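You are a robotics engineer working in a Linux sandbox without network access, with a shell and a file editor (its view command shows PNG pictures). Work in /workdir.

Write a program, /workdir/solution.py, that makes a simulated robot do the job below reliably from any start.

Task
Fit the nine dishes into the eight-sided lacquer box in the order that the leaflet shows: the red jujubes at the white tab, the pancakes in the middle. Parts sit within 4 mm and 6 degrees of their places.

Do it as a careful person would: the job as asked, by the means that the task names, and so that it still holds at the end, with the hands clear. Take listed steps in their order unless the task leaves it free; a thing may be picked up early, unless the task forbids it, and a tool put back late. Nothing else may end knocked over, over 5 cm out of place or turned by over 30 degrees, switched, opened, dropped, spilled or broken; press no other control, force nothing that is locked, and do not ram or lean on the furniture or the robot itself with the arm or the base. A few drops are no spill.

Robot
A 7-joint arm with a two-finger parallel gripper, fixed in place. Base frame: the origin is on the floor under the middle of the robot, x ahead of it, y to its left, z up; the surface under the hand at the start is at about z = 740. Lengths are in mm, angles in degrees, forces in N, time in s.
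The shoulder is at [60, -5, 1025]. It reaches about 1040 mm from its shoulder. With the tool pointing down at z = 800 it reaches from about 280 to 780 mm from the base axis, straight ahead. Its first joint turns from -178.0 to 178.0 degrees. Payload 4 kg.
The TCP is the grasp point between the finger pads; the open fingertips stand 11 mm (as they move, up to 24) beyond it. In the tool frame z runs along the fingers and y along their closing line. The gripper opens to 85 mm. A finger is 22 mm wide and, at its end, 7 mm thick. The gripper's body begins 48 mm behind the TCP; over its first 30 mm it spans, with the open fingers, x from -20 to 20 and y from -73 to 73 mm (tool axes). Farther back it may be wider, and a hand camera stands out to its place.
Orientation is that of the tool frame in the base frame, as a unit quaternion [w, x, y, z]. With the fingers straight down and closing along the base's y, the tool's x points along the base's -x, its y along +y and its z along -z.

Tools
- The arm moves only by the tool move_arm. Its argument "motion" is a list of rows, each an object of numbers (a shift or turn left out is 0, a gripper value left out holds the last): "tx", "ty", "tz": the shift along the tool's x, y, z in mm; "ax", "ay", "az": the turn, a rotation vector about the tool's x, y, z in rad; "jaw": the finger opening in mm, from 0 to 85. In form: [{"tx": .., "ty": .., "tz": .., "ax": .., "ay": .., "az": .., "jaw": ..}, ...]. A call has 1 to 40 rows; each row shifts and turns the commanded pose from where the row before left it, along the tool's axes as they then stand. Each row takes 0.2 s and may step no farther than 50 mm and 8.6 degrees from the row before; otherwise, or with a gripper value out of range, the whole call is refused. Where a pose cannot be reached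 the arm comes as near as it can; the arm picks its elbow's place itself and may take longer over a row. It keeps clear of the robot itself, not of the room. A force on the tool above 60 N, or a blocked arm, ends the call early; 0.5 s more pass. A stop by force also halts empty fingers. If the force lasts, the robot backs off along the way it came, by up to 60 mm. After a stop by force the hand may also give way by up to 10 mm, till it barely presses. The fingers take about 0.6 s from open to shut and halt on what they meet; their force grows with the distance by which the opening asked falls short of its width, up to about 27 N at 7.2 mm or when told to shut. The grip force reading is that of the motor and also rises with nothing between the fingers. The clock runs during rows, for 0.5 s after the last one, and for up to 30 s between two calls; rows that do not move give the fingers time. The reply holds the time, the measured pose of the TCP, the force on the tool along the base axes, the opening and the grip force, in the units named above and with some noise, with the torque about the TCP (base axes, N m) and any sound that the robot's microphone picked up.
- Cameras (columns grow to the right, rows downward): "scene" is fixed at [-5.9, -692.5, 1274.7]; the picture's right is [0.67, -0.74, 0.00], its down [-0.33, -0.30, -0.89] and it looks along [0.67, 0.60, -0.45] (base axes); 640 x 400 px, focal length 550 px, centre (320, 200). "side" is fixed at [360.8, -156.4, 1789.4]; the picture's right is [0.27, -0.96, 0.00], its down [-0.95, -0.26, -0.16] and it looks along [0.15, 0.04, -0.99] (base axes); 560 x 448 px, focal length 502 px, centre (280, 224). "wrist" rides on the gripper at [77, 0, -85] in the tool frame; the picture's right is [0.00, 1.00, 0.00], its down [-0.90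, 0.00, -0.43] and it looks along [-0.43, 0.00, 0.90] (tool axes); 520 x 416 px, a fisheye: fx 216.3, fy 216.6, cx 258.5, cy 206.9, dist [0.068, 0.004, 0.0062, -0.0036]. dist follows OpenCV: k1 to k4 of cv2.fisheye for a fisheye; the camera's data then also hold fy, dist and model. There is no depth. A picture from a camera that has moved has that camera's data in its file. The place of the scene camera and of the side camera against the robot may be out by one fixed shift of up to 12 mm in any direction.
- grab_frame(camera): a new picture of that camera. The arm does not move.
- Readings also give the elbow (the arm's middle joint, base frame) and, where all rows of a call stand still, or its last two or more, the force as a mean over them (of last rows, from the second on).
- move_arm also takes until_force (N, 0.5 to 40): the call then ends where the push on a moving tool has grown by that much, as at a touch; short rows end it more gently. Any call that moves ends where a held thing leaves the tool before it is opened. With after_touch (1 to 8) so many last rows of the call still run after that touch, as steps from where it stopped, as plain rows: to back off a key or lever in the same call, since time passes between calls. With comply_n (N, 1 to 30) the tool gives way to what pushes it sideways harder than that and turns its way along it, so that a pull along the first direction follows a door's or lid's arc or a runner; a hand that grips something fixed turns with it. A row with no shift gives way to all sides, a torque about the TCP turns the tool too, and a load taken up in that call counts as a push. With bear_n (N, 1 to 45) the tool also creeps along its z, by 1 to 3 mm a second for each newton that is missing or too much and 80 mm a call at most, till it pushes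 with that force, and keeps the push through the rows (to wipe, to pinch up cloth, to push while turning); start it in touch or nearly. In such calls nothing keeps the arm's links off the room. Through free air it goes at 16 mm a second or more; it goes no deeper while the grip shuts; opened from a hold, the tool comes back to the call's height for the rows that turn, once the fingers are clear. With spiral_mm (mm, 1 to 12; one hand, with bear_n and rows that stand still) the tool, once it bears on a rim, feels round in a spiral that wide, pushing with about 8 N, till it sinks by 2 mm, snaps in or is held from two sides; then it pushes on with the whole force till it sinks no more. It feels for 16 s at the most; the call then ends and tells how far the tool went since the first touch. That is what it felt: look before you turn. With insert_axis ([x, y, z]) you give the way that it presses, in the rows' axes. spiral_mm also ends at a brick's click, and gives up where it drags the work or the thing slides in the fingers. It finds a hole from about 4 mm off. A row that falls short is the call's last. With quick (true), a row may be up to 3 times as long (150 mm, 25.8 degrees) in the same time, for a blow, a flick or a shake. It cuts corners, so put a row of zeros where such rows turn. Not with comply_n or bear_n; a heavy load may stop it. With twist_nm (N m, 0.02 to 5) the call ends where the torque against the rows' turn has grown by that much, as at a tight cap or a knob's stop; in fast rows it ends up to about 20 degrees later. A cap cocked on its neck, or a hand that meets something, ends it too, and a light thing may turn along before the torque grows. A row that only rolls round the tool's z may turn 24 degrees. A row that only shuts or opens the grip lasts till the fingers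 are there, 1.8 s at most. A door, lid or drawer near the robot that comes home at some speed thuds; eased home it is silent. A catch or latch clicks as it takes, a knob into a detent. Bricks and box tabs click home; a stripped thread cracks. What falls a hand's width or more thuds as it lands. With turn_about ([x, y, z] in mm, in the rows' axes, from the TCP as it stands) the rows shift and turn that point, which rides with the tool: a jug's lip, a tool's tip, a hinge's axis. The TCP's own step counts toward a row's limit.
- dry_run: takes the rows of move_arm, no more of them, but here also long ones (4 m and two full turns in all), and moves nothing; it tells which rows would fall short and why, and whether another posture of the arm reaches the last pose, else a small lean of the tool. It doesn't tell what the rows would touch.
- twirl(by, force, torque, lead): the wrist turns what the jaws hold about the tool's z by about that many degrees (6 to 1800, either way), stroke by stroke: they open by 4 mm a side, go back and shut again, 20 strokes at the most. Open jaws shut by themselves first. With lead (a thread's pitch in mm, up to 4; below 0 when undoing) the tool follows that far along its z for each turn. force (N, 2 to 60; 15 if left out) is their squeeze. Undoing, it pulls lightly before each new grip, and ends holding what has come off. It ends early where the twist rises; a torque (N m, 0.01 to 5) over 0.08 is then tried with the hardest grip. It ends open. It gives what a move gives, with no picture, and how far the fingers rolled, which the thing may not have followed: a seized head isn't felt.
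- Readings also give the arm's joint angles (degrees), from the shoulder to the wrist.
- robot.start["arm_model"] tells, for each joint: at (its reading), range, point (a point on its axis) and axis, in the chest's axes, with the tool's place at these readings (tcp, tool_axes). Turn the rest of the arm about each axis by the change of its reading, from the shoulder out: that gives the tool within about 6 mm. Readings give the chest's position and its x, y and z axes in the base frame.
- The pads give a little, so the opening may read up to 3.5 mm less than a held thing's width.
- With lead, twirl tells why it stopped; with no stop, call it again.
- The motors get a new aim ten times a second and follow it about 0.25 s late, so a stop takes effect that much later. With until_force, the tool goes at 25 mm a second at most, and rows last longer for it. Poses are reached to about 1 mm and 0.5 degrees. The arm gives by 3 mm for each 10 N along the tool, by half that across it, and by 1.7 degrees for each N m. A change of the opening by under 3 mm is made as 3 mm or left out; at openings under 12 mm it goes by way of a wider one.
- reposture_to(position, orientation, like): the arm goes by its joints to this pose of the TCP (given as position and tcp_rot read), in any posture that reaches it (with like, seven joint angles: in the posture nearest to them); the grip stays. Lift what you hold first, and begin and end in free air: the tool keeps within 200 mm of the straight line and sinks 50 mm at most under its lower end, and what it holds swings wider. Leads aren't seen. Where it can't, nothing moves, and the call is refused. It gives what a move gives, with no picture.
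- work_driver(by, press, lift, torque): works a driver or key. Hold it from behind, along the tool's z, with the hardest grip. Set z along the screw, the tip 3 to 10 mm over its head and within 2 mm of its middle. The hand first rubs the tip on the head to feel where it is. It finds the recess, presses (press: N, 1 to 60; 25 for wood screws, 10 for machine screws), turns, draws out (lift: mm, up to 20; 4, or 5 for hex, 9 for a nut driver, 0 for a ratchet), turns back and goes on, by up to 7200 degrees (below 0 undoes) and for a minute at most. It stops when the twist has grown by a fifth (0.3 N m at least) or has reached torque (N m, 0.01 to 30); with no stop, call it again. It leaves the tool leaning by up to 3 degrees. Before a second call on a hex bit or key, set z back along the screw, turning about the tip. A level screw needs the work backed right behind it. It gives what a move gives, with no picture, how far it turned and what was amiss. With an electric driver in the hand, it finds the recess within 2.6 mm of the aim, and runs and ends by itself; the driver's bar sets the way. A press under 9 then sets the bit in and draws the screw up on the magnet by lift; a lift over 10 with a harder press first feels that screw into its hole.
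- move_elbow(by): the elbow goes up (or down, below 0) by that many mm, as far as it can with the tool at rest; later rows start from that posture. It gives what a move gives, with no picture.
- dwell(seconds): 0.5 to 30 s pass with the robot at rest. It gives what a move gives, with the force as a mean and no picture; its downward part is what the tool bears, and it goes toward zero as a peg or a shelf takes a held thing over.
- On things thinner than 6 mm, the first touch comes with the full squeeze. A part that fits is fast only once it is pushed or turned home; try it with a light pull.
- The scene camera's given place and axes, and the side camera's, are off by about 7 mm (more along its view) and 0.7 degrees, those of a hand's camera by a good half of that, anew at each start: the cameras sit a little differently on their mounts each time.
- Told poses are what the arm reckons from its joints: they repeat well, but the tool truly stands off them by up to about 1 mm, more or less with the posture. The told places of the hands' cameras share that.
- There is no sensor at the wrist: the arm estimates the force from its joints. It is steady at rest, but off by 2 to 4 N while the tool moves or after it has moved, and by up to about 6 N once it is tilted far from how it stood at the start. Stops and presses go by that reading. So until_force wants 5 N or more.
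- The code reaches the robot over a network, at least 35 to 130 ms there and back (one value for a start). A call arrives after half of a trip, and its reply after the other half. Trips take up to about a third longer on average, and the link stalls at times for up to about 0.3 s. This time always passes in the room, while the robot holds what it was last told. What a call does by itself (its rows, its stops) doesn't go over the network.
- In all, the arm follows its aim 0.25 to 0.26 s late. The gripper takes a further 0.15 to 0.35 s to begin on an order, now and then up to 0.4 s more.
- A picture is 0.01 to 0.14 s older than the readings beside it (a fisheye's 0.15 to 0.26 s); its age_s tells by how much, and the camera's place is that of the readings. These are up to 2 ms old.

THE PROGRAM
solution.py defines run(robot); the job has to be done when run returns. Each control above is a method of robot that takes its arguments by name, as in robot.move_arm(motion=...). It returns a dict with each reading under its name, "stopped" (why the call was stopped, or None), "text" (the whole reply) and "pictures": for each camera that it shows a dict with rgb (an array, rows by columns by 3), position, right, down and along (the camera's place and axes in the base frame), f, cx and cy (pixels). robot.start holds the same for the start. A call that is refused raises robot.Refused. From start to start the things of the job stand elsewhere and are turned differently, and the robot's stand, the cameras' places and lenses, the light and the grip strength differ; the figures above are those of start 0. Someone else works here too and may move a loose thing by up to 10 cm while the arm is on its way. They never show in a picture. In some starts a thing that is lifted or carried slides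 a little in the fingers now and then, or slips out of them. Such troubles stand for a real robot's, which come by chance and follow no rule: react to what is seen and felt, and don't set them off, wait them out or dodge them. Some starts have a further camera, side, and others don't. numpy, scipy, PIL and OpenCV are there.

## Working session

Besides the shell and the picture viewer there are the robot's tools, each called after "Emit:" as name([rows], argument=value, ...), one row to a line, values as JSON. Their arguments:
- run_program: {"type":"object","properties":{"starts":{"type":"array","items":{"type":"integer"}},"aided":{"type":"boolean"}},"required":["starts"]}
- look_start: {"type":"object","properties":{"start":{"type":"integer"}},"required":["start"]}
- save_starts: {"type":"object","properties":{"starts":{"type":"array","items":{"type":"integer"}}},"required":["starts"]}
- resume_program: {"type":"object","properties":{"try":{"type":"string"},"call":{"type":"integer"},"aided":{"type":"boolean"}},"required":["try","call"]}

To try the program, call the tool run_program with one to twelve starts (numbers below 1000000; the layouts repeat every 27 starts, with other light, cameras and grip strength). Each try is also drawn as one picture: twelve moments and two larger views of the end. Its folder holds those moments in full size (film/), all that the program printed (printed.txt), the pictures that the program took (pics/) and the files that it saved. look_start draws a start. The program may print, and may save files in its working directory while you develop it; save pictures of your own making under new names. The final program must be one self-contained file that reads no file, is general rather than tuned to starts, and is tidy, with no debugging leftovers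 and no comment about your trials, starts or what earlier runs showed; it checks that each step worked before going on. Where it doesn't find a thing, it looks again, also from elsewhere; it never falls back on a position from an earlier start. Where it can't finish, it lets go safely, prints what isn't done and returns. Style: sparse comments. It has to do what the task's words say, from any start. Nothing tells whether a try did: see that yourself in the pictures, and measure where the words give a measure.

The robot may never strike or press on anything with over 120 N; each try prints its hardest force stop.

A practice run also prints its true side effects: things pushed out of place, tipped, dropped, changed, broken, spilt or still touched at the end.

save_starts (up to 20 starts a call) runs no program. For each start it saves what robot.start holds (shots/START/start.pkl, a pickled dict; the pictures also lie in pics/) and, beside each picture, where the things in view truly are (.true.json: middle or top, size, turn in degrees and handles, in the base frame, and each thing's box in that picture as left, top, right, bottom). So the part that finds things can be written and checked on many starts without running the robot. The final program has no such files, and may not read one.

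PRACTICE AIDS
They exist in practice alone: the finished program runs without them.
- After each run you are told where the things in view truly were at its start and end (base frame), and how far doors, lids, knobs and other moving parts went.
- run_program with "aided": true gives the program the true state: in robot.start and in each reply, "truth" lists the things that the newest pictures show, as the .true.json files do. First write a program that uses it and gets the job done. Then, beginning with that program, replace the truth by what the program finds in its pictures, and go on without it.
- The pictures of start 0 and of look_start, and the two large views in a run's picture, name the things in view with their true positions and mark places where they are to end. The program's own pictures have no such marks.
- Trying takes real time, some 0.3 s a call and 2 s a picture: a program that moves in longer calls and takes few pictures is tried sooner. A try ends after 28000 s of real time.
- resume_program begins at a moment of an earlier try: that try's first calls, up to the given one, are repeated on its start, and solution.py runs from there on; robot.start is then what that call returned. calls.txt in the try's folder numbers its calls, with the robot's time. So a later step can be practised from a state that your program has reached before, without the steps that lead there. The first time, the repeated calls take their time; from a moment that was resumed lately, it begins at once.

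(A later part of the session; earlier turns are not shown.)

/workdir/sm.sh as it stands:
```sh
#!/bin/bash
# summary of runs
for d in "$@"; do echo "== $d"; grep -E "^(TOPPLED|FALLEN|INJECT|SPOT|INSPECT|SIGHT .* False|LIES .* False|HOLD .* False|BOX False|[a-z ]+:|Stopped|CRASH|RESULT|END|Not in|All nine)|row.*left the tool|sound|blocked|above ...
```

```bash
cd /workdir; ./sm.sh runs/015_*
```

```text
== runs/015_start1
SPOT ginkgo nut [397.1 375.4 744. ] y6.9 t0.0
   mv t256 [633.4 177.3 836.7   0.7   0.   -1. ] err[ -87.6 -393.8  -17.3   62.     0.     0.5] F[ 3.3 -0.6  0.4] w0.0 j[-22  86  72]  stopped in row 6: the held thing le
walnut: it slipped out
FALLEN walnut 47 10 s 0.84 [ 575.3 -233.4  759.8] y-116 t1 true ([575.0, -233.0, 760.0], -116.0, 0)
INSPECT 9
All nine dishes are in the box.
RESULT OK [1.9 0.  0. ] [0.1 1.1 0.2 0.6 0.2 1.9 1.  0.5 1.5]
END 371.4 68
== runs/015_start12
INSPECT 9
All nine dishes are in the box.
RESULT OK [1.3 1.  0. ] [1.3 0.9 0.4 0.7 0.4 1.3 1.1 1.3 0.6]
END 312.5 58
== runs/015_start15
SIGHT jujube False [ 449.3 -568.6  743.6] y142.2 t0.4
SPOT ginkgo nut [604. -26. 744.] y165.9 t0.0
INSPECT 9
All nine dishes are in the box.
RESULT OK [1.8 1.  0. ] [0.7 1.  0.8 1.8 1.3 1.7 0.9 0.9 0.9]
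END 370.5 67
== runs/015_start16
   mv t141 [ 523.1 -158.7  818.2   72.9   -0.3    0.2] err[-0.1  0.  -0.2 -0.2 -0.3 -0. ] F[-1.8  0.1  0.3] w17.7 j[-36  95  64]  stopped in row 6: the held thing left th
pine nut: it slipped out
FALLEN pine nut 29 9 s 0.94 [ 523.  -158.8  760.2] y71 t1 true ([523.0, -159.0, 760.0], 71.0, 0)
   mv t206 [696.9  30.4 838.6  83.8   5.2  -0.5] err[-15.8 230.3 -17.6 -58.9  -3.6  -3.1] F[-2.8  1.6  2. ] w0.0 j[-16  52  -6]  stopped in row 6: the held thing left the
ginkgo nut: it slipped out
FALLEN ginkgo nut 41 10 s 0.86 [669.1 306.9 759.9] y11 t1 true ([669.0, 307.0, 760.0], 11.0, 0)
INSPECT 9
All nine dishes are in the box.
RESULT OK [1.3 1.  0. ] [0.7 0.1 0.9 1.1 1.1 0.7 1.2 1.  1.3]
END 382.6 72
== runs/015_start3
jujube: the grip missed
SIGHT jujube False [680.7 -65.5 743.7] y-168.1 t0.0
SPOT ginkgo nut [395.4 411.7 744. ] y-149.9 t0.0
INSPECT 9
All nine dishes are in the box.
RESULT OK [1.6 1.  0. ] [0.2 0.8 0.3 1.5 1.3 1.6 1.1 1.  0.7]
END 389.4 69
== runs/015_start4
SPOT ginkgo nut [544.6 -79.  744. ] y-37.5 t0.0
SPOT walnut [ 337.7 -407.8  744. ] y-127.1 t0.0
INSPECT 9
All nine dishes are in the box.
RESULT OK [1. 0. 0.] [0.4 0.4 0.3 0.6 0.8 1.  0.1 0.  0.4]
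END 377.6 64
== runs/015_start6
SIGHT chestnut False [669.1 247.3 743.7] y-125.2 t0.8
INSPECT 9
All nine dishes are in the box.
RESULT OK [1.5 1.  0. ] [0.6 0.9 0.6 1.4 0.3 1.5 0.9 1.1 1.1]
END 344.2 66
== runs/015_start9
INSPECT 9
All nine dishes are in the box.
RESULT OK [1.4 0.  0. ] [1.4 0.8 1.  1.3 1.  0.4 1.  0.8 1. ]
END 318.3 58
```

Emit:
run_program(starts=[17,18,19,23,25,26,8,47], aided=true)

```text
start 17: the program ran to its end; ended at 611 s after 565 calls; force stops 0; side effects: none; picture: runs/016_start17/film.png
truly, at the start (base frame, mm): eight-sided lacquer box middle [569.0, 56.0, 753.0], turned -98.0 degrees; jujube dish middle [650.0, -138.0, 760.0], turned -159.0 degrees; chestnut dish middle [668.0, 247.0, 760.0], turned -125.0 degrees; sesame sweet dish middle [532.0, 247.0, 760.0], turned -10.0 degrees; pine nut dish middle [493.0, -167.0, 760.0], turned 81.0 degrees; ginkgo nut dish middle [700.0, 371.0, 760.0], turned -145.0 degrees; persimmon dish middle [524.0, -334.0, 760.0], turned -89.0 degrees; walnut dish middle [686.0, -235.0, 760.0], turned 18.0 degrees; rice puff dish middle [532.0, 363.0, 760.0], turned 80.0 degrees; pancake dish middle [587.0, -236.0, 767.0], turned -69.0 degrees; cream feast tray middle [600.0, 305.0, 746.0], turned -90.0 degrees
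truly, at the end (base frame, mm): eight-sided lacquer box middle [569.0, 56.0, 753.0], turned -98.0 degrees; jujube dish middle [475.0, 57.0, 782.0], turned -107.0 degrees; chestnut dish middle [668.0, 247.0, 760.0], turned -125.0 degrees; sesame sweet dish middle [532.0, 247.0, 760.0], turned -10.0 degrees; pine nut dish middle [493.0, -167.0, 760.0], turned 81.0 degrees; ginkgo nut dish middle [700.0, 371.0, 760.0], turned -145.0 degrees; persimmon dish middle [524.0, -334.0, 760.0], turned -89.0 degrees; walnut dish middle [686.0, -235.0, 760.0], turned 18.0 degrees; rice puff dish middle [532.0, 363.0, 760.0], turned 80.0 degrees; pancake dish middle [587.0, -236.0, 767.0], turned -69.0 degrees; cream feast tray middle [600.0, 305.0, 746.0], turned -90.0 degrees; grey feast tray middle [587.0, -236.0, 746.0], turned -79.0 degrees; platter leaflet middle [865.0, 56.0, 873.0], turned -90.0 degrees
 -0.1] F[ 1.2 -1.2  2.2] w56.2 j[-114  108  175] feel 
   jaws 64 65.2 0.0
   mv t604 [476.8  59.4 857.   73.7  -1.4   0.2] err[0.6 0.  0.4 0.  0.  0. ] F[ 0.4 -2.1  0.5] w65.2 j[-114  105  175]  
   mv t606 [477.4  59.4 920.   73.7  -1.4   0.2] err[-0.8  0.6 -0.9  0.   0.   0. ] F[-0.9 -1.7 -0.6] w65.2 j[-119  101  176]  
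Not in the box: jujube, chestnut, sesame sweet, pine nut, ginkgo nut, persimmon, walnut, rice puff, pancake
   mv t609 [522.4  49.2 916.    6.1   0.   -0. ] err[ 1.1 -0.7  0.3 -0.2  0.1  0.2] F[-0.7 -1.1  1. ] w85.3 j[-96  92 125]  
   look 157
   mv t611 [523.5  48.5 917.3   5.8   0.1   0.2] err[ 0.1  0.  -0.1  0.1 -0.   0. ] F[-0.8 -1.   0.6] w85.3 j[-96  92 125]  
RESULT FAIL [436.1 154.    4. ] [ 46.1 266.4 253.3 211.8 330.8 436.1 362.7 261.3 291.2]
END 610.6 157
                                                                                                                                                                                                                                                                                                                                                                                                                                                                                                                                                                                                                                                                                                                                                                                                                                                                                                                                                                                                                                                                                                                                                                                                                                                                                                                                                                                                                                                                                                                                                                                                                                                                                                                                                                     .

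start 18: the program ran to its end; ended at 348 s after 227 calls; force stops 0; side effects: none; picture: runs/016_start18/film.png
truly, at the start (base frame, mm): eight-sided lacquer box middle [594.0, 95.0, 753.0], turned -92.0 degrees; jujube dish middle [662.0, -82.0, 760.0], turned -167.0 degrees; chestnut dish middle [668.0, 297.0, 760.0], turned -125.0 degrees; sesame sweet dish middle [532.0, 297.0, 760.0], turned -10.0 degrees; pine nut dish middle [502.0, -91.0, 760.0], turned 73.0 degrees; ginkgo nut dish middle [668.0, 413.0, 760.0], turned -70.0 degrees; persimmon dish middle [512.0, -261.0, 760.0], turned -97.0 degrees; walnut dish middle [691.0, -268.0, 760.0], turned -77.0 degrees; rice puff dish middle [532.0, 413.0, 760.0], turned 80.0 degrees; pancake dish middle [587.0, -172.0, 767.0], turned -77.0 degrees; grey feast tray middle [587.0, -172.0, 746.0], turned -87.0 degrees
truly, at the end (base frame, mm): eight-sided lacquer box middle [594.0, 95.0, 753.0], turned -92.0 degrees; jujube dish middle [543.0, 96.0, 768.0], turned -92.0 degrees; chestnut dish middle [560.0, 55.0, 768.0], turned -47.0 degrees; sesame sweet dish middle [600.0, 36.0, 768.0], turned -2.0 degrees; pine nut dish middle [643.0, 52.0, 768.0], turned 43.0 degrees; ginkgo nut dish middle [662.0, 94.0, 768.0], turned 88.0 degrees; persimmon dish middle [646.0, 136.0, 768.0], turned 133.0 degrees; walnut dish middle [604.0, 154.0, 768.0], turned 178.0 degrees; rice puff dish middle [561.0, 138.0, 768.0], turned -136.0 degrees; pancake dish middle [602.0, 95.0, 775.0], turned -46.0 degrees; grey feast tray middle [587.0, -172.0, 746.0], turned -87.0 degrees; cream feast tray middle [600.0, 355.0, 746.0], turned -90.0 degrees; platter leaflet middle [865.0, 139.0, 873.0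], turned -92.0 degrees

LIES chestnut True
     fit 0.69 [643.2  52.3 752.3] y43.2 t0.0
     seek 0.71 d [0.2 0.1 0.3] -0.0 tilt 0.0
     col [5.18, 0.1, 0.23]
LIES pine nut True
     fit 0.88 [604.2 155.1 751.6] y178.1 t0.0
     seek 0.84 d [-0.1  0.1 -0.2] 0.1 tilt 0.0
     col [4.32, 0.39, 0.35]
LIES walnut True
INSPECT 9
   mv t346 [538.7 147.8 920.   17.1   0.1   0.1] err[-0.1  0.2  0.7  0.   0.  -0.1] F[ 0.2  0.1 -2. ] w85.1 j[-37  85 -20]  
All nine dishes are in the box.
   mv t347 [548.2  86.  916.   10.    0.   -0. ] err[ 0.4 -0.4 -0.7  0.1 -0.   0.1] F[-0.6  0.3 -0.8] w85.1 j[-35  87 -18]  
   look 62
   mv t348 [548.6  85.6 916.3  10.1  -0.    0.1] err[-0.2  0.2  0.4  0.   0.   0. ] F[-0.7  0.3 -1.1] w85.1 j[-35  87 -18]  
RESULT OK [1.7 1.  0. ] [0.8 1.3 0.3 0.9 1.7 1.3 0.3 0.8 0.3]
END 348.3 62
                                                                                                                                                                                                                                                                                                                                                                                                                                                                                                                                                                                                                                                                                                                                                                                                                                                                                                                                                                                                                                                                                                                                                                                                                                                                                                                                                                                                                                                                                                                                                                                                                                           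                                                                                                                          .

start 19: the program ran to its end; ended at 319 s after 220 calls; force stops 0; side effects: none; picture: runs/016_start19/film.png
truly, at the start (base frame, mm): eight-sided lacquer box middle [602.0, 10.0, 753.0], turned -89.0 degrees; jujube dish middle [674.0, -186.0, 760.0], turned -168.0 degrees; chestnut dish middle [668.0, 197.0, 760.0], turned -125.0 degrees; sesame sweet dish middle [532.0, 197.0, 760.0], turned -10.0 degrees; pine nut dish middle [514.0, -192.0, 760.0], turned 72.0 degrees; ginkgo nut dish middle [689.0, 338.0, 760.0], turned -70.0 degrees; persimmon dish middle [520.0, -362.0, 760.0], turned -98.0 degrees; walnut dish middle [672.0, -368.0, 760.0], turned -20.0 degrees; rice puff dish middle [532.0, 313.0, 760.0], turned 80.0 degrees; pancake dish middle [597.0, -274.0, 767.0], turned -78.0 degrees; grey feast tray middle [597.0, -274.0, 746.0], turned -88.0 degrees
truly, at the end (base frame, mm): eight-sided lacquer box middle [604.0, 11.0, 753.0], turned -90.0 degrees; jujube dish middle [553.0, 10.0, 768.0], turned -90.0 degrees; chestnut dish middle [571.0, -32.0, 768.0], turned -45.0 degrees; sesame sweet dish middle [612.0, -48.0, 768.0], turned 0.0 degrees; pine nut dish middle [653.0, -32.0, 768.0], turned 45.0 degrees; ginkgo nut dish middle [671.0, 12.0, 768.0], turned 90.0 degrees; persimmon dish middle [653.0, 53.0, 768.0], turned 136.0 degrees; walnut dish middle [613.0, 70.0, 768.0], turned -180.0 degrees; rice puff dish middle [571.0, 53.0, 768.0], turned -135.0 degrees; pancake dish middle [612.0, 11.0, 775.0], turned -45.0 degrees; cream feast tray middle [600.0, 255.0, 746.0], turned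 -90.0 degrees; platter leaflet middle [860.0, -28.0, 873.0], turned -91.0 degrees; grey feast tray middle [597.0, -274.0, 746.0], turned -88.0 degrees
ES walnut True
     fit 0.97 [612.9  11.2 751.8] y-90.1 t0.0
     seek 0.97 d [ 0.1 -0.3 -0.2] -0.3 tilt 0.0
     col [5.44, 0.07, 0.13]
LIES pancake True
     fit 0.77 [571.6 -31.9 751.9] y-44.6 t0.0
     seek 0.77 d [ 1.4 -0.5 -0.1] 0.5 tilt 0.0
     col [5.0, 0.27, 1.14]
LIES chestnut True
INSPECT 9
   mv t317 [556.9  72.8 920.    8.3  -0.3   0.3] err[-0.3 -0.3  0.1 -0.   0.1  0. ] F[-1.2  1.   0.3] w85.3 j[-20  85 -10]  
All nine dishes are in the box.
   mv t318 [558.2  10.2 916.    1.2   0.   -0. ] err[ 0.5 -0.2 -0.1  0.1  0.   0. ] F[-0.4  0.2  0.7] w85.3 j[-18  87  -9]  
   look 58
   mv t319 [558.7  10.  916.9   1.3   0.   -0. ] err[ 0.   0.1 -0.1 -0.   0.   0. ] F[-0.8  0.9  1.3] w85.3 j[-18  87  -9]  
RESULT OK [1.5 1.  0. ] [1.  1.5 0.  1.5 1.  0.8 1.  0.8 0. ]
END 319.4 58
                                                                                                                                                                                                                                                                                                                                                                                                                                                                                                                                                                                                                                                                                                                                                                                                                                                                                                                                                                                                                                                                                                                                                                                                                                                                                                                                                                                                                                                                                                           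                                                                                                                                                                                                                                                          .

start 23: the program ran to its end; ended at 339 s after 232 calls; force stops 0; side effects: none; picture: runs/016_start23/film.png
truly, at the start (base frame, mm): eight-sided lacquer box middle [421.0, -495.0, 753.0], turned -136.0 degrees; jujube dish middle [325.0, -668.0, 760.0], turned 155.0 degrees; chestnut dish middle [612.0, -404.0, 760.0], turned -170.0 degrees; sesame sweet dish middle [516.0, -307.0, 760.0], turned -55.0 degrees; pine nut dish middle [194.0, -577.0, 760.0], turned 35.0 degrees; ginkgo nut dish middle [694.0, -322.0, 760.0], turned -115.0 degrees; persimmon dish middle [97.0, -716.0, 760.0], turned -135.0 degrees; walnut dish middle [240.0, -794.0, 760.0], turned -133.0 degrees; rice puff dish middle [598.0, -225.0, 760.0], turned 35.0 degrees; pancake dish middle [211.0, -692.0, 767.0], turned -115.0 degrees; cream feast tray middle [605.0, -315.0, 746.0], turned -135.0 degrees
truly, at the end (base frame, mm): eight-sided lacquer box middle [421.0, -495.0, 753.0], turned -136.0 degrees; jujube dish middle [385.0, -458.0, 768.0], turned -136.0 degrees; chestnut dish middle [367.0, -500.0, 768.0], turned -91.0 degrees; sesame sweet dish middle [385.0, -542.0, 768.0], turned -46.0 degrees; pine nut dish middle [426.0, -560.0, 768.0], turned -1.0 degrees; ginkgo nut dish middle [468.0, -543.0, 768.0], turned 44.0 degrees; persimmon dish middle [486.0, -502.0, 768.0], turned 89.0 degrees; walnut dish middle [469.0, -459.0, 768.0], turned 134.0 degrees; rice puff dish middle [428.0,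 -441.0, 768.0], turned 179.0 degrees; pancake dish middle [427.0, -501.0, 775.0], turned -91.0 degrees; cream feast tray middle [605.0, -315.0, 746.0], turned -135.0 degrees; platter leaflet middle [622.0, -678.0, 873.0], turned -135.0 degrees; grey feast tray middle [211.0, -692.0, 746.0], turned -125.0 degrees
 0.84 [ 428.8 -442.1  751.8] y179.1 t0.0
     seek 0.88 d [-0.2  0.1 -0.2] 0.4 tilt 0.0
     col [4.96, 0.42, -0.18]
LIES rice puff True
     fit 0.91 [ 426.6 -560.8  752.2] y-0.9 t0.0
     seek 0.92 d [0.3 0.3 0.3] 0.3 tilt 0.0
     col [5.22, 0.09, 0.22]
LIES pine nut True
INSPECT 9
   mv t337 [ 446.8 -419.8  920.   -47.4    0.3   -0.1] err[-0.7  0.1 -0.3 -0.   0.   0. ] F[-0.5  0.5 -2.8] w85.0 j[-23  69 -11]  
All nine dishes are in the box.
   mv t338 [ 395.  -457.2  916.   -53.8    0.    -0. ] err[ 0.2  0.2  0.5 -0.1 -0.1  0.1] F[ 0.3  0.6 -0.8] w85.0 j[-23  70 -11]  
   look 61
   mv t339 [ 395.2 -457.   917.5  -53.9   -0.1    0.1] err[ 0.2 -0.2 -0.1 -0.   0.   0. ] F[ 0.   0.5 -0.9] w85.0 j[-23  70 -11]  
RESULT OK [0.9 0.  0. ] [0.7 0.6 0.9 0.5 0.5 0.5 0.8 0.9 0.5]
END 339.4 61
                                                                                                                                                                                                                                                                                                                                                                                                                                                                                                                                                                                                                                                                                                                                                                                                                                                                                                                                                                                                                                                                                                                                                                                                                                                                                                                                        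                                                                                                                                                                                                                                                                                                                                                                                                                             .

start 25: the program ran to its end; ended at 316 s after 220 calls; force stops 0; side effects: none; picture: runs/016_start25/film.png
truly, at the start (base frame, mm): eight-sided lacquer box middle [602.0, -1.0, 753.0], turned -97.0 degrees; jujube dish middle [653.0, -201.0, 760.0], turned -165.0 degrees; chestnut dish middle [668.0, 197.0, 760.0], turned -125.0 degrees; sesame sweet dish middle [532.0, 197.0, 760.0], turned -10.0 degrees; pine nut dish middle [494.0, -216.0, 760.0], turned 75.0 degrees; ginkgo nut dish middle [668.0, 313.0, 760.0], turned -70.0 degrees; persimmon dish middle [510.0, -385.0, 760.0], turned -95.0 degrees; walnut dish middle [679.0, -309.0, 760.0], turned -78.0 degrees; rice puff dish middle [532.0, 313.0, 760.0], turned 80.0 degrees; pancake dish middle [582.0, -293.0, 767.0], turned -75.0 degrees; cream feast tray middle [600.0, 255.0, 746.0], turned -90.0 degrees
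truly, at the end (base frame, mm): eight-sided lacquer box middle [602.0, -1.0, 753.0], turned -97.0 degrees; jujube dish middle [551.0, 5.0, 768.0], turned -96.0 degrees; chestnut dish middle [563.0, -39.0, 768.0], turned -52.0 degrees; sesame sweet dish middle [603.0, -61.0, 768.0], turned -7.0 degrees; pine nut dish middle [645.0, -49.0, 768.0], turned 39.0 degrees; ginkgo nut dish middle [668.0, -9.0, 768.0], turned 84.0 degrees; persimmon dish middle [656.0, 35.0, 768.0], turned 129.0 degrees; walnut dish middle [617.0, 57.0, 768.0], turned 174.0 degrees; rice puff dish middle [572.0, 44.0, 768.0], turned -142.0 degrees; pancake dish middle [609.0, -2.0, 775.0], turned -52.0 degrees; cream feast tray middle [600.0, 255.0, 746.0], turned -90.0 degrees; platter leaflet middle [870.0, 44.0, 873.0], turned -92.0 degrees; grey feast tray middle [582.0, -293.0, 746.0], turned -85.0 degrees
.09, 0.07]
LIES jujube True
     fit 0.70 [562.2 -40.  752.2] y-51.6 t0.0
     seek 0.76 d [0.4 0.4 0.5] 0.7 tilt 0.0
     col [4.91, 0.21, 1.02]
LIES chestnut True
     fit 0.87 [602.3 -61.2 752.4] y-6.7 t0.0
     seek 0.92 d [0.5 0.7 0.4] -0.1 tilt 0.0
     col [3.9, 0.06, -0.01]
LIES sesame sweet True
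INSPECT 9
   mv t313 [555.2  61.5 920.    6.8  -0.1   0.1] err[ 0.3 -0.6 -0.2  0.   0.   0. ] F[-0.7 -0.5 -1.4] w85.0 j[ 6 87  3]  
All nine dishes are in the box.
   mv t314 [553.6  -2.3 916.   -0.3   0.   -0. ] err[-0.3  0.  -0.2  0.2  0.2 -0. ] F[0.5 1.5 0.3] w85.0 j[ 8 89  5]  
   look 58
   mv t316 [553.3  -2.3 916.8  -0.1   0.2  -0. ] err[ 0.1  0.2  0.2 -0.  -0.1  0. ] F[-0.1 -0.1  0. ] w85.0 j[ 8 88  5]  
RESULT OK [1.7 1.  0. ] [0.4 0.8 0.5 1.4 0.5 0.8 0.4 1.7 0.9]
END 315.5 58
                                                                                                                                                                                                                                                                                                                                                                                                                                                                                                                                                                                                                                                                                                                                                                                                                                                                                                                                                                                                                                                                                                                                                                                                                                                                                                                                                                                                                                                                                                                                                                                                                                                                                                                                                                     .

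start 26: the program ran to its end; ended at 328 s after 221 calls; force stops 0; side effects: none; picture: runs/016_start26/film.png
truly, at the start (base frame, mm): eight-sided lacquer box middle [611.0, -10.0, 753.0], turned -94.0 degrees; jujube dish middle [666.0, -200.0, 760.0], turned -163.0 degrees; chestnut dish middle [670.0, 194.0, 760.0], turned -126.0 degrees; sesame sweet dish middle [534.0, 197.0, 760.0], turned -11.0 degrees; pine nut dish middle [507.0, -219.0, 760.0], turned 77.0 degrees; ginkgo nut dish middle [673.0, 310.0, 760.0], turned -71.0 degrees; persimmon dish middle [528.0, -388.0, 760.0], turned -93.0 degrees; walnut dish middle [694.0, -385.0, 760.0], turned -91.0 degrees; rice puff dish middle [537.0, 313.0, 760.0], turned 79.0 degrees; pancake dish middle [597.0, -294.0, 767.0], turned -73.0 degrees; cream feast tray middle [603.0, 253.0, 746.0], turned -91.0 degrees
truly, at the end (base frame, mm): eight-sided lacquer box middle [610.0, -10.0, 753.0], turned -94.0 degrees; jujube dish middle [559.0, -6.0, 768.0], turned -93.0 degrees; chestnut dish middle [574.0, -50.0, 768.0], turned -49.0 degrees; sesame sweet dish middle [614.0, -69.0, 768.0], turned -4.0 degrees; pine nut dish middle [657.0, -55.0, 768.0], turned 42.0 degrees; ginkgo nut dish middle [678.0, -15.0, 768.0], turned 86.0 degrees; persimmon dish middle [664.0, 28.0, 768.0], turned 131.0 degrees; walnut dish middle [623.0, 48.0, 768.0], turned 175.0 degrees; rice puff dish middle [579.0, 34.0, 768.0], turned -139.0 degrees; pancake dish middle [619.0, -11.0, 775.0], turned -50.0 degrees; platter leaflet middle [870.0, 10.0, 873.0], turned -90.0 degrees; cream feast tray middle [603.0, 253.0, 746.0], turned -91.0 degrees; grey feast tray middle [597.0, -294.0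, 746.0], turned -83.0 degrees
11, 0.07]
LIES sesame sweet True
     fit 0.78 [573.7 -49.2 752.2] y-49.0 t0.0
     seek 0.78 d [ 0.5 -0.   0.3] 0.0 tilt 0.0
     col [4.96, 0.27, 1.13]
LIES chestnut True
     fit 0.84 [657.1 -54.9 752.2] y41.6 t0.0
     seek 0.83 d [-0.3  0.3  0.2] 0.9 tilt 0.0
     col [5.11, 0.14, 0.29]
LIES pine nut True
INSPECT 9
   mv t325 [564.6  53.9 920.    5.8  -0.1  -0.2] err[ 0.2 -0.7 -0.3  0.   0.   0. ] F[0.7 2.5 0.9] w85.2 j[30 86 16]  
All nine dishes are in the box.
   mv t326 [563.6  -8.9 916.   -1.    0.   -0. ] err[ 0.2  0.7 -0.2  0.2  0.   0.1] F[0.3 3.  1.8] w85.2 j[32 87 17]  
   look 58
   mv t327 [563.8  -8.2 916.8  -0.8   0.    0.1] err[ 0.2 -0.1  0.  -0.   0.   0. ] F[1.2 2.8 0.9] w85.2 j[32 87 17]  
RESULT OK [1.5 1.  0. ] [0.5 0.9 0.4 0.3 1.2 1.5 1.  0.3 1.1]
END 327.4 58
                                                                                                                                                                                                                                                                                                                                                                                                                                                                                                                                                                                                                                                                                                                                                                                                                                                                                                                                                                                                                                                                                                                                                                                                                                                                                                                                                                                                                                                                                                                                                                                                                                    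                                                                                                                                 .

start 8: the program ran to its end; ended at 336 s after 222 calls; force stops 0; side effects: none; picture: runs/016_start8/film.png
truly, at the start (base frame, mm): eight-sided lacquer box middle [630.0, 26.0, 753.0], turned -92.0 degrees; jujube dish middle [661.0, -161.0, 760.0], turned -168.0 degrees; chestnut dish middle [675.0, 242.0, 760.0], turned -128.0 degrees; sesame sweet dish middle [539.0, 249.0, 760.0], turned -13.0 degrees; pine nut dish middle [501.0, -165.0, 760.0], turned 72.0 degrees; ginkgo nut dish middle [681.0, 357.0, 760.0], turned -73.0 degrees; persimmon dish middle [506.0, -335.0, 760.0], turned -98.0 degrees; walnut dish middle [666.0, -331.0, 760.0], turned -73.0 degrees; rice puff dish middle [546.0, 365.0, 760.0], turned 77.0 degrees; pancake dish middle [584.0, -248.0, 767.0], turned -78.0 degrees; grey feast tray middle [584.0, -248.0, 746.0], turned -88.0 degrees; platter leaflet middle [873.0, 119.0, 873.0], turned -89.0 degrees
truly, at the end (base frame, mm): eight-sided lacquer box middle [631.0, 26.0, 753.0], turned -92.0 degrees; jujube dish middle [580.0, 29.0, 768.0], turned -92.0 degrees; chestnut dish middle [595.0, -14.0, 768.0], turned -47.0 degrees; sesame sweet dish middle [636.0, -33.0, 768.0], turned -3.0 degrees; pine nut dish middle [678.0, -18.0, 768.0], turned 42.0 degrees; ginkgo nut dish middle [698.0, 23.0, 768.0], turned 87.0 degrees; persimmon dish middle [683.0, 65.0, 768.0], turned 132.0 degrees; walnut dish middle [643.0, 85.0, 768.0], turned 177.0 degrees; rice puff dish middle [600.0, 70.0, 768.0], turned -138.0 degrees; pancake dish middle [640.0, 26.0, 775.0], turned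 -48.0 degrees; platter leaflet middle [873.0, 119.0, 873.0], turned -89.0 degrees; grey feast tray middle [584.0, -248.0, 746.0], turned -88.0 degrees; cream feast tray middle [610.0, 303.0, 746.0], turned -93.0 degrees
inkgo nut True
     fit 0.75 [678.6 -18.  751.7] y41.8 t0.0
     seek 0.75 d [-1.  -0.2 -0.3] 0.1 tilt 0.0
     col [5.09, 0.14, 0.32]
LIES pine nut True
     fit 0.87 [636.6 -32.8 751.8] y-2.8 t0.0
     seek 0.88 d [ 0.4 -0.5 -0.2] 0.4 tilt 0.0
     col [3.94, 0.11, 0.09]
LIES sesame sweet True
INSPECT 9
   mv t334 [581.7  87.2 920.    9.9   0.1   0.2] err[-0.1 -0.3 -0.1  0.   0.   0. ] F[-0.9  1.3 -0.7] w85.0 j[-20  79 -10]  
All nine dishes are in the box.
   mv t335 [584.6  24.5 916.    2.7   0.   -0. ] err[-0.7 -0.5 -0.2 -0.4  0.2 -0.3] F[-0.9  0.2  0.5] w85.0 j[-18  81  -9]  
   look 58
   mv t336 [583.9  24.  916.8   2.3   0.2  -0.3] err[ 0.8  0.7 -0.1  0.1 -0.1  0.1] F[-1.1 -0.6  0.8] w85.0 j[-18  81  -9]  
RESULT OK [2. 1. 0.] [1.2 1.  1.  1.4 0.7 1.3 2.  1.7 1. ]
END 336.3 58
                                                                                                                                                                                                                                                                                                                                                                                                                                                                                                                                                                                                                                                                                                                                                                                                                                                                                                                                                                                                                                                                                                                                                                                                                                                                                                                                                                                                                                      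                                                                                                                                                                                                                                                                                                                               .

start 47: the program ran to its end; ended at 327 s after 222 calls; force stops 0; side effects: none; picture: runs/016_start47/film.png
truly, at the start (base frame, mm): eight-sided lacquer box middle [595.0, 57.0, 753.0], turned -92.0 degrees; jujube dish middle [655.0, -128.0, 760.0], turned -167.0 degrees; chestnut dish middle [668.0, 247.0, 760.0], turned -125.0 degrees; sesame sweet dish middle [532.0, 247.0, 760.0], turned -10.0 degrees; pine nut dish middle [495.0, -138.0, 760.0], turned 73.0 degrees; ginkgo nut dish middle [668.0, 363.0, 760.0], turned -70.0 degrees; persimmon dish middle [506.0, -307.0, 760.0], turned -97.0 degrees; walnut dish middle [665.0, -298.0, 760.0], turned -72.0 degrees; rice puff dish middle [532.0, 363.0, 760.0], turned 80.0 degrees; pancake dish middle [580.0, -218.0, 767.0], turned -77.0 degrees; cream feast tray middle [600.0, 305.0, 746.0], turned -90.0 degrees
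truly, at the end (base frame, mm): eight-sided lacquer box middle [595.0, 57.0, 753.0], turned -92.0 degrees; jujube dish middle [543.0, 57.0, 768.0], turned -92.0 degrees; chestnut dish middle [560.0, 15.0, 768.0], turned -46.0 degrees; sesame sweet dish middle [601.0, -3.0, 768.0], turned -1.0 degrees; pine nut dish middle [643.0, 13.0, 768.0], turned 43.0 degrees; ginkgo nut dish middle [662.0, 54.0, 768.0], turned 88.0 degrees; persimmon dish middle [646.0, 96.0, 768.0], turned 134.0 degrees; walnut dish middle [606.0, 115.0, 768.0], turned 178.0 degrees; rice puff dish middle [563.0, 100.0, 768.0], turned -137.0 degrees; pancake dish middle [603.0, 55.0, 775.0], turned -47.0 degrees; cream feast tray middle [600.0, 305.0, 746.0], turned -90.0 degrees; grey feast tray middle [580.0, -218.0, 746.0], turned -87.0 degrees; platter leaflet middle [873.0, 107.0, 873.0], turned -89.0 degrees
9]
LIES pine nut True
     fit 0.93 [601.1  -4.1 752.2] y-1.6 t0.0
     seek 0.94 d [0.7 0.1 0.2] 0.5 tilt 0.0
     col [4.17, 0.08, 0.07]
LIES sesame sweet True
     fit 0.83 [646.4  94.9 751.9] y133.6 t0.0
     seek 0.95 d [-0.7  0.8  0.1] 0.8 tilt 0.0
     col [4.86, 0.62, 0.75]
LIES persimmon True
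INSPECT 9
   mv t324 [541.5 111.9 920.   13.1   0.   -0. ] err[ 0.1  0.  -0.3 -0.   0.   0. ] F[ 0.1 -0.3  1.4] w85.1 j[39 89 21]  
All nine dishes are in the box.
   mv t325 [548.   49.7 916.    5.8   0.   -0. ] err[ 0.4  0.4  0.   0.3 -0.1  0.1] F[ 0.4 -1.   1.9] w85.1 j[42 90 22]  
   look 59
   mv t327 [548.4  50.1 917.    6.1  -0.1   0.1] err[ 0.   0.   0.1 -0.   0.  -0.1] F[-0.4 -1.6  1.8] w85.1 j[42 90 22]  
RESULT OK [2.1 1.  0. ] [2.1 1.5 0.8 0.6 0.7 1.  1.2 0.3 1.7]
END 326.8 59
                                                                                                                                                                                                                                                                                                                                                                                                                                                                                                                                                                                                                                                                                                                                                                                                                                                                                                                                                                                                                                                                                                                                                                                                                                                                                                                                                                                                                                                                                                                                                                                                                                                                                                                                                                     .
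```

```bash
cd /workdir; N=14 ./sm.sh runs/016_*; grep -v "^     " runs/016_start17/printed.txt | cut -c1-175 | head -75
```

```text
== runs/016_start17
jujube: it does not go down into its place
SPOT jujube [398.1  35.8 744. ] y-107.9 t0.0
INSPECT 0
jujube: it does not go down into its place
SPOT jujube [395.8  55.8 744. ] y-105.3 t0.0
INSPECT 0
jujube: it does not go down into its place
SPOT jujube [395.8  55.8 744. ] y-104.9 t0.0
INSPECT 0
jujube: it does not go down into its place
SPOT jujube [395.8  55.8 744. ] y-105.1 t0.0
INSPECT 0
jujube: it does not go down into its place
SPOT jujube [396.   55.8 744. ] y-104.9 t0.0
== runs/016_start18
INSPECT 9
All nine dishes are in the box.
RESULT OK [1.7 1.  0. ] [0.8 1.3 0.3 0.9 1.7 1.3 0.3 0.8 0.3]
END 348.3 62
== runs/016_start19
INSPECT 9
All nine dishes are in the box.
RESULT OK [1.5 1.  0. ] [1.  1.5 0.  1.5 1.  0.8 1.  0.8 0. ]
END 319.4 58
== runs/016_start23
SPOT walnut [  61.8 -544.9  744. ] y-133.4 t0.0
INSPECT 9
All nine dishes are in the box.
RESULT OK [0.9 0.  0. ] [0.7 0.6 0.9 0.5 0.5 0.5 0.8 0.9 0.5]
END 339.4 61
== runs/016_start25
INSPECT 9
All nine dishes are in the box.
RESULT OK [1.7 1.  0. ] [0.4 0.8 0.5 1.4 0.5 0.8 0.4 1.7 0.9]
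END 315.5 58
== runs/016_start26
INSPECT 9
All nine dishes are in the box.
RESULT OK [1.5 1.  0. ] [0.5 0.9 0.4 0.3 1.2 1.5 1.  0.3 1.1]
END 327.4 58
== runs/016_start47
INSPECT 9
All nine dishes are in the box.
RESULT OK [2.1 1.  0. ] [2.1 1.5 0.8 0.6 0.7 1.  1.2 0.3 1.7]
END 326.8 59
== runs/016_start8
INSPECT 9
All nine dishes are in the box.
RESULT OK [2. 1. 0.] [1.2 1.  1.  1.4 0.7 1.3 2.  1.7 1. ]
END 336.3 58
   mv t3 [618.3  20.1 916.  145.7   0.   -0. ] err[-0.4 -0.4 -1.   0.2 -0.  -0.1] F[ 1.5 -1.1  0.8] w85.3 j[  5  74 146]  
   look 1
   mv t6 [578.3  -3.6 846.   95.7   0.   -0. ] err[ 0.4  1.2  0.2 -0.3  0.1  0.2] F[ 1.2 -0.5  3.5] w85.3 j[ 17  88 107]  
   look 2
   mv t8 [541.8 -29.9 865.5  50.7  19.9   2. ] err[-0.1 -0.5  0.4  0.3 -0.2  0.3] F[ 1.1 -0.7  1.1] w85.3 j[19 90 88]  
   look 3
   mv t12 [458.1  39.7 808.9   5.7   4.3 -42.8] err[ 16.6 -13.3  10.8   8.5   3.    8.4] F[ 1.6 -3.1  1.6] w85.3 j[ 13 145 168]  
   look 4
   mv t13 [474.7  26.4 840.   14.2   7.2 -34.4] err[-0.3 -0.5 -0.1  0.  -0.   0.1] F[-0.7 -1.1  0.2] w85.3 j[ 14 144 163]  
   mv t16 [530.3  86.  846.  -39.3   0.   -0. ] err[ 0.1  1.  -0.1 -0.2  0.1 -0. ] F[-0.2 -2.3  1.2] w85.3 j[-28  96 111]  
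   look 5
   mv t18 [563.6 143.4 860.  -84.3 -19.9  -2. ] err[-0.4 -0.3  0.2  0.2 -0.1 -0.1] F[ 0.9 -2.6  1.7] w85.3 j[-6 80 56]  
   look 6
   mv t22 [ 505.    0. 1000.    0.    0.   -0.] err[ 0.  -0.   0.1 -0.1  0.1 -0. ] F[ 1.3 -1.3  1.1] w85.3 j[-48  88 160]  
   look 7
   mv t24 [626.5  28.8 916.  146.5   0.   -0. ] err[-77.6 -18.1  53.1 -93.5   0.2  -0.2] F[ 0.4 -2.3  3. ] w85.3 j[-117   83  175]  
   look 8
   mv t25 [586.9   4.5 846.   96.5   0.   -0. ] err[-38.4   6.4 122.3 -43.5  -0.1  -0.1] F[ 0.7 -2.2  3.3] w85.3 j[-116   83  175]  
   look 9
   mv t26 [550.8 -22.3 865.5  51.5  19.9   2.3] err[ -3.4  23.9  67.5   0.8 -13.1  -2. ] F[ 0.5 -1.6  1.4] w85.3 j[-123   86  175]  
   look 10
   mv t29 [466.2  46.2 808.9   6.5   4.9 -42.7] err[10.3 -5.5 15.4  5.4  0.1  5.6] F[ 2.2 -0.7  2.5] w85.3 j[-86 145  82]  
   look 11
   mv t30 [476.5  40.7 840.   11.9   4.9 -37.1] err[0.4 0.4 0.2 0.  0.1 0.1] F[ 0.2 -1.7  2.5] w85.3 j[-88 144  84]  
   mv t33 [537.6  93.4 846.  -38.5   0.   -0. ] err[ 0.5  0.1 -0.5  0.1 -0.  -0.4] F[ 1.  -1.8  0.3] w85.3 j[-87  94  77]  
   look 12
   mv t36 [570.2 151.3 860.  -83.5 -19.9  -2.3] err[-0.1 -0.4  0.6  0.1  0.2  0.2] F[ 1.8 -3.1  2.3] w85.3 j[-70  77  30]  
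   look 13
  cal 0.61
   mv t40 [ 389.6 -321.6 1000.   -44.3    0.    -0. ] err[-1.5  1.2  1.  -0.   0.   0. ] F[ 0.1 -1.3  1.7] w85.3 j[-108   85  125]  
   look 14
   mv t43 [627.1  25.5 916.  146.1   0.   -0. ] err[-140.2 -202.1   49.4 -112.1   -0.1   -0.1] F[ 1.1 -1.1  3. ] w85.3 j[-118   89  175]  
   look 15
   mv t44 [587.4   1.5 846.   96.1   0.   -0. ] err[-100.  -173.8  116.1  -61.1   -0.6   -0.5] F[ 0.7 -2.7  2.7] w85.3 j[-118   90  175]  
   look 16
   mv t44 [551.1 -25.2 865.5  51.1  19.9   2.1] err[-43.5 -95.6  65.  -11.2 -13.6  -1.8] F[-0.4 -2.6  0.9] w85.3 j[-122   90  175]  
   look 17
   mv t47 [466.9  43.8 808.9   6.1   4.6 -42.8] err[  5.8 -24.4  16.3   5.2   0.3   6.3] F[ 0.7 -0.6  2.6] w85.3 j[-85 145  85]  
   look 18
   mv t48 [472.7  19.4 840.   11.4   4.9 -36.4] err[0.8 0.  0.3 0.  0.  0. ] F[-0.8 -2.3  1.2] w85.3 j[-88 144  87]  
   mv t51 [538.6  90.6 846.  -38.9   0.   -0. ] err[-0.5 -0.1  0.6 -0.3  0.2  0.2] F[ 0.8 -3.   1.7] w85.3 j[-85  93  78]  
   look 19
   mv t54 [571.5 148.3 860.  -83.9 -19.9  -2.1] err[ 0.2  0.1  0.5  0.   0.1 -0.4] F[ 2.  -3.1  0.3] w85.3 j[-67  77  30]  
   look 20
  cal 0.36
   mv t59 [  93.5 -496.6 1000.   -86.1    0.    -0. ] err[0.3 0.  2.8 0.1 0.1 0.2] F[ 0.7 -0.7  2.6] w85.3 j[-96  76 134]  
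   look 21
   mv t62 [ 389.6 -321.6 1000.   -44.3    0.    -0. ] err[ 1.4 -0.2 -0.3 -0.1 -0.2  0.2] F[ 0.9 -1.6  1.3] w85.3 j[-96  85 131]  
   look 22
   mv t65 [628.8  24.9 916.  146.1   0.   -0. ] err[-140.7 -203.2   48.3 -112.6    0.     0. ] F[-0.9 -0.9  2.7] w85.3 j[-118   88  175]  
   look 23
   mv t66 [589.    0.9 846.   96.1   0.   -0. ] err[-100.6 -174.7  116.1  -61.6   -0.5   -0.3] F[ 0.  -1.4  2.1] w85.3 j[-118   89  175]  
   look 24
   mv t67 [552.7 -25.6 865.5  51.1  19.9   2.1] err[-42.5 -93.8  63.2 -11.  -13.   -1.6] F[-0.8 -1.1  2.6] w85.3 j[-122   89  175]  
   look 25
   mv t69 [468.6  43.4 808.9   6.1   4.5 -42.8] err[  6.5 -22.3  16.2   5.1   0.3   6. ] F[ 1.2 -0.6  3.4] w85.3 j[-86 145  86]  
   look 26
   mv t71 [475.1  21.1 840.   11.1   4.9 -36.8] err[-0.2 -0.8  0.6  0.  -0.1 -0.1] F[ 1.1 -0.9  0.7] w85.3 j[-89 144  87]  
   mv t73 [540.4  90.2 846.  -38.9   0.   -0. ] err[ 0.1 -0.3  0.   0.1  0.2  0.3] F[ 0.8 -0.3  1.3] w85.3 j[-86  93  78]  
   look 27
   mv t76 [573.4 147.8 860.  -83.9 -19.9  -2.1] err[ 0.7 -0.1  0.1 -0.4  0.1  0.3] F[-1.1 -2.7  0.7] w85.3 j[-69  76  30]  
   look 28
   mv t80 [ 505.    0. 1000.    0.    0.   -0.] err[ 0.6 -0.  -0.4  0.   0.  -0.2] F[ 0.1 -0.4  0.6] w85.3 j[-101   88  128]  
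   look 29
   mv t82 [626.8  28.4 916.  146.4   0.   -0. ] err[-78.1 -17.6  53.2 -93.2   0.1  -0.2] F[-0.6 -0.8  0.6] w85.3 j[-117   83  175]  
   look 30
   mv t83 [587.1   4.1 846.   96.4   0.   -0. ] err[-38.8   7.2 121.8 -42.8   0.   -0.3] F[-1.3 -0.8  0.2] w85.3 j[-116   83  176]  
   look 31
   mv t84 [551.  -22.7 865.5  51.4  19.9   2.2] err[ -3.2  23.8  67.7   1.  -13.4  -2. ] F[ 1.9 -2.   2.7] w85.3 j[-122   86  175]  
   look 32
   mv t86 [466.4  45.9 808.9   6.4   4.8 -42.7] err[ 9.2 -5.7 16.3  5.9  0.6  5.7] F[-0.8 -1.7  2.9] w85.3 j[-100  145   93]  
   look 33
   mv t87 [475.6  40.2 840.   12.4   5.4 -37.1] err[ 1.1 -0.3  0.8  0.1 -0.2  0.1] F[-1.3 -0.3  1.9] w85.3 j[-103  144   93]  
   mv t90 [537.9  93.1 846.  -38.6   0.   -0. ] err[-0.1  0.  -0.2 -0.1 -0.3 -0. ] F[ 0.2 -3.8  1.5] w85.3 j[-99  93  73]  
   look 34
```

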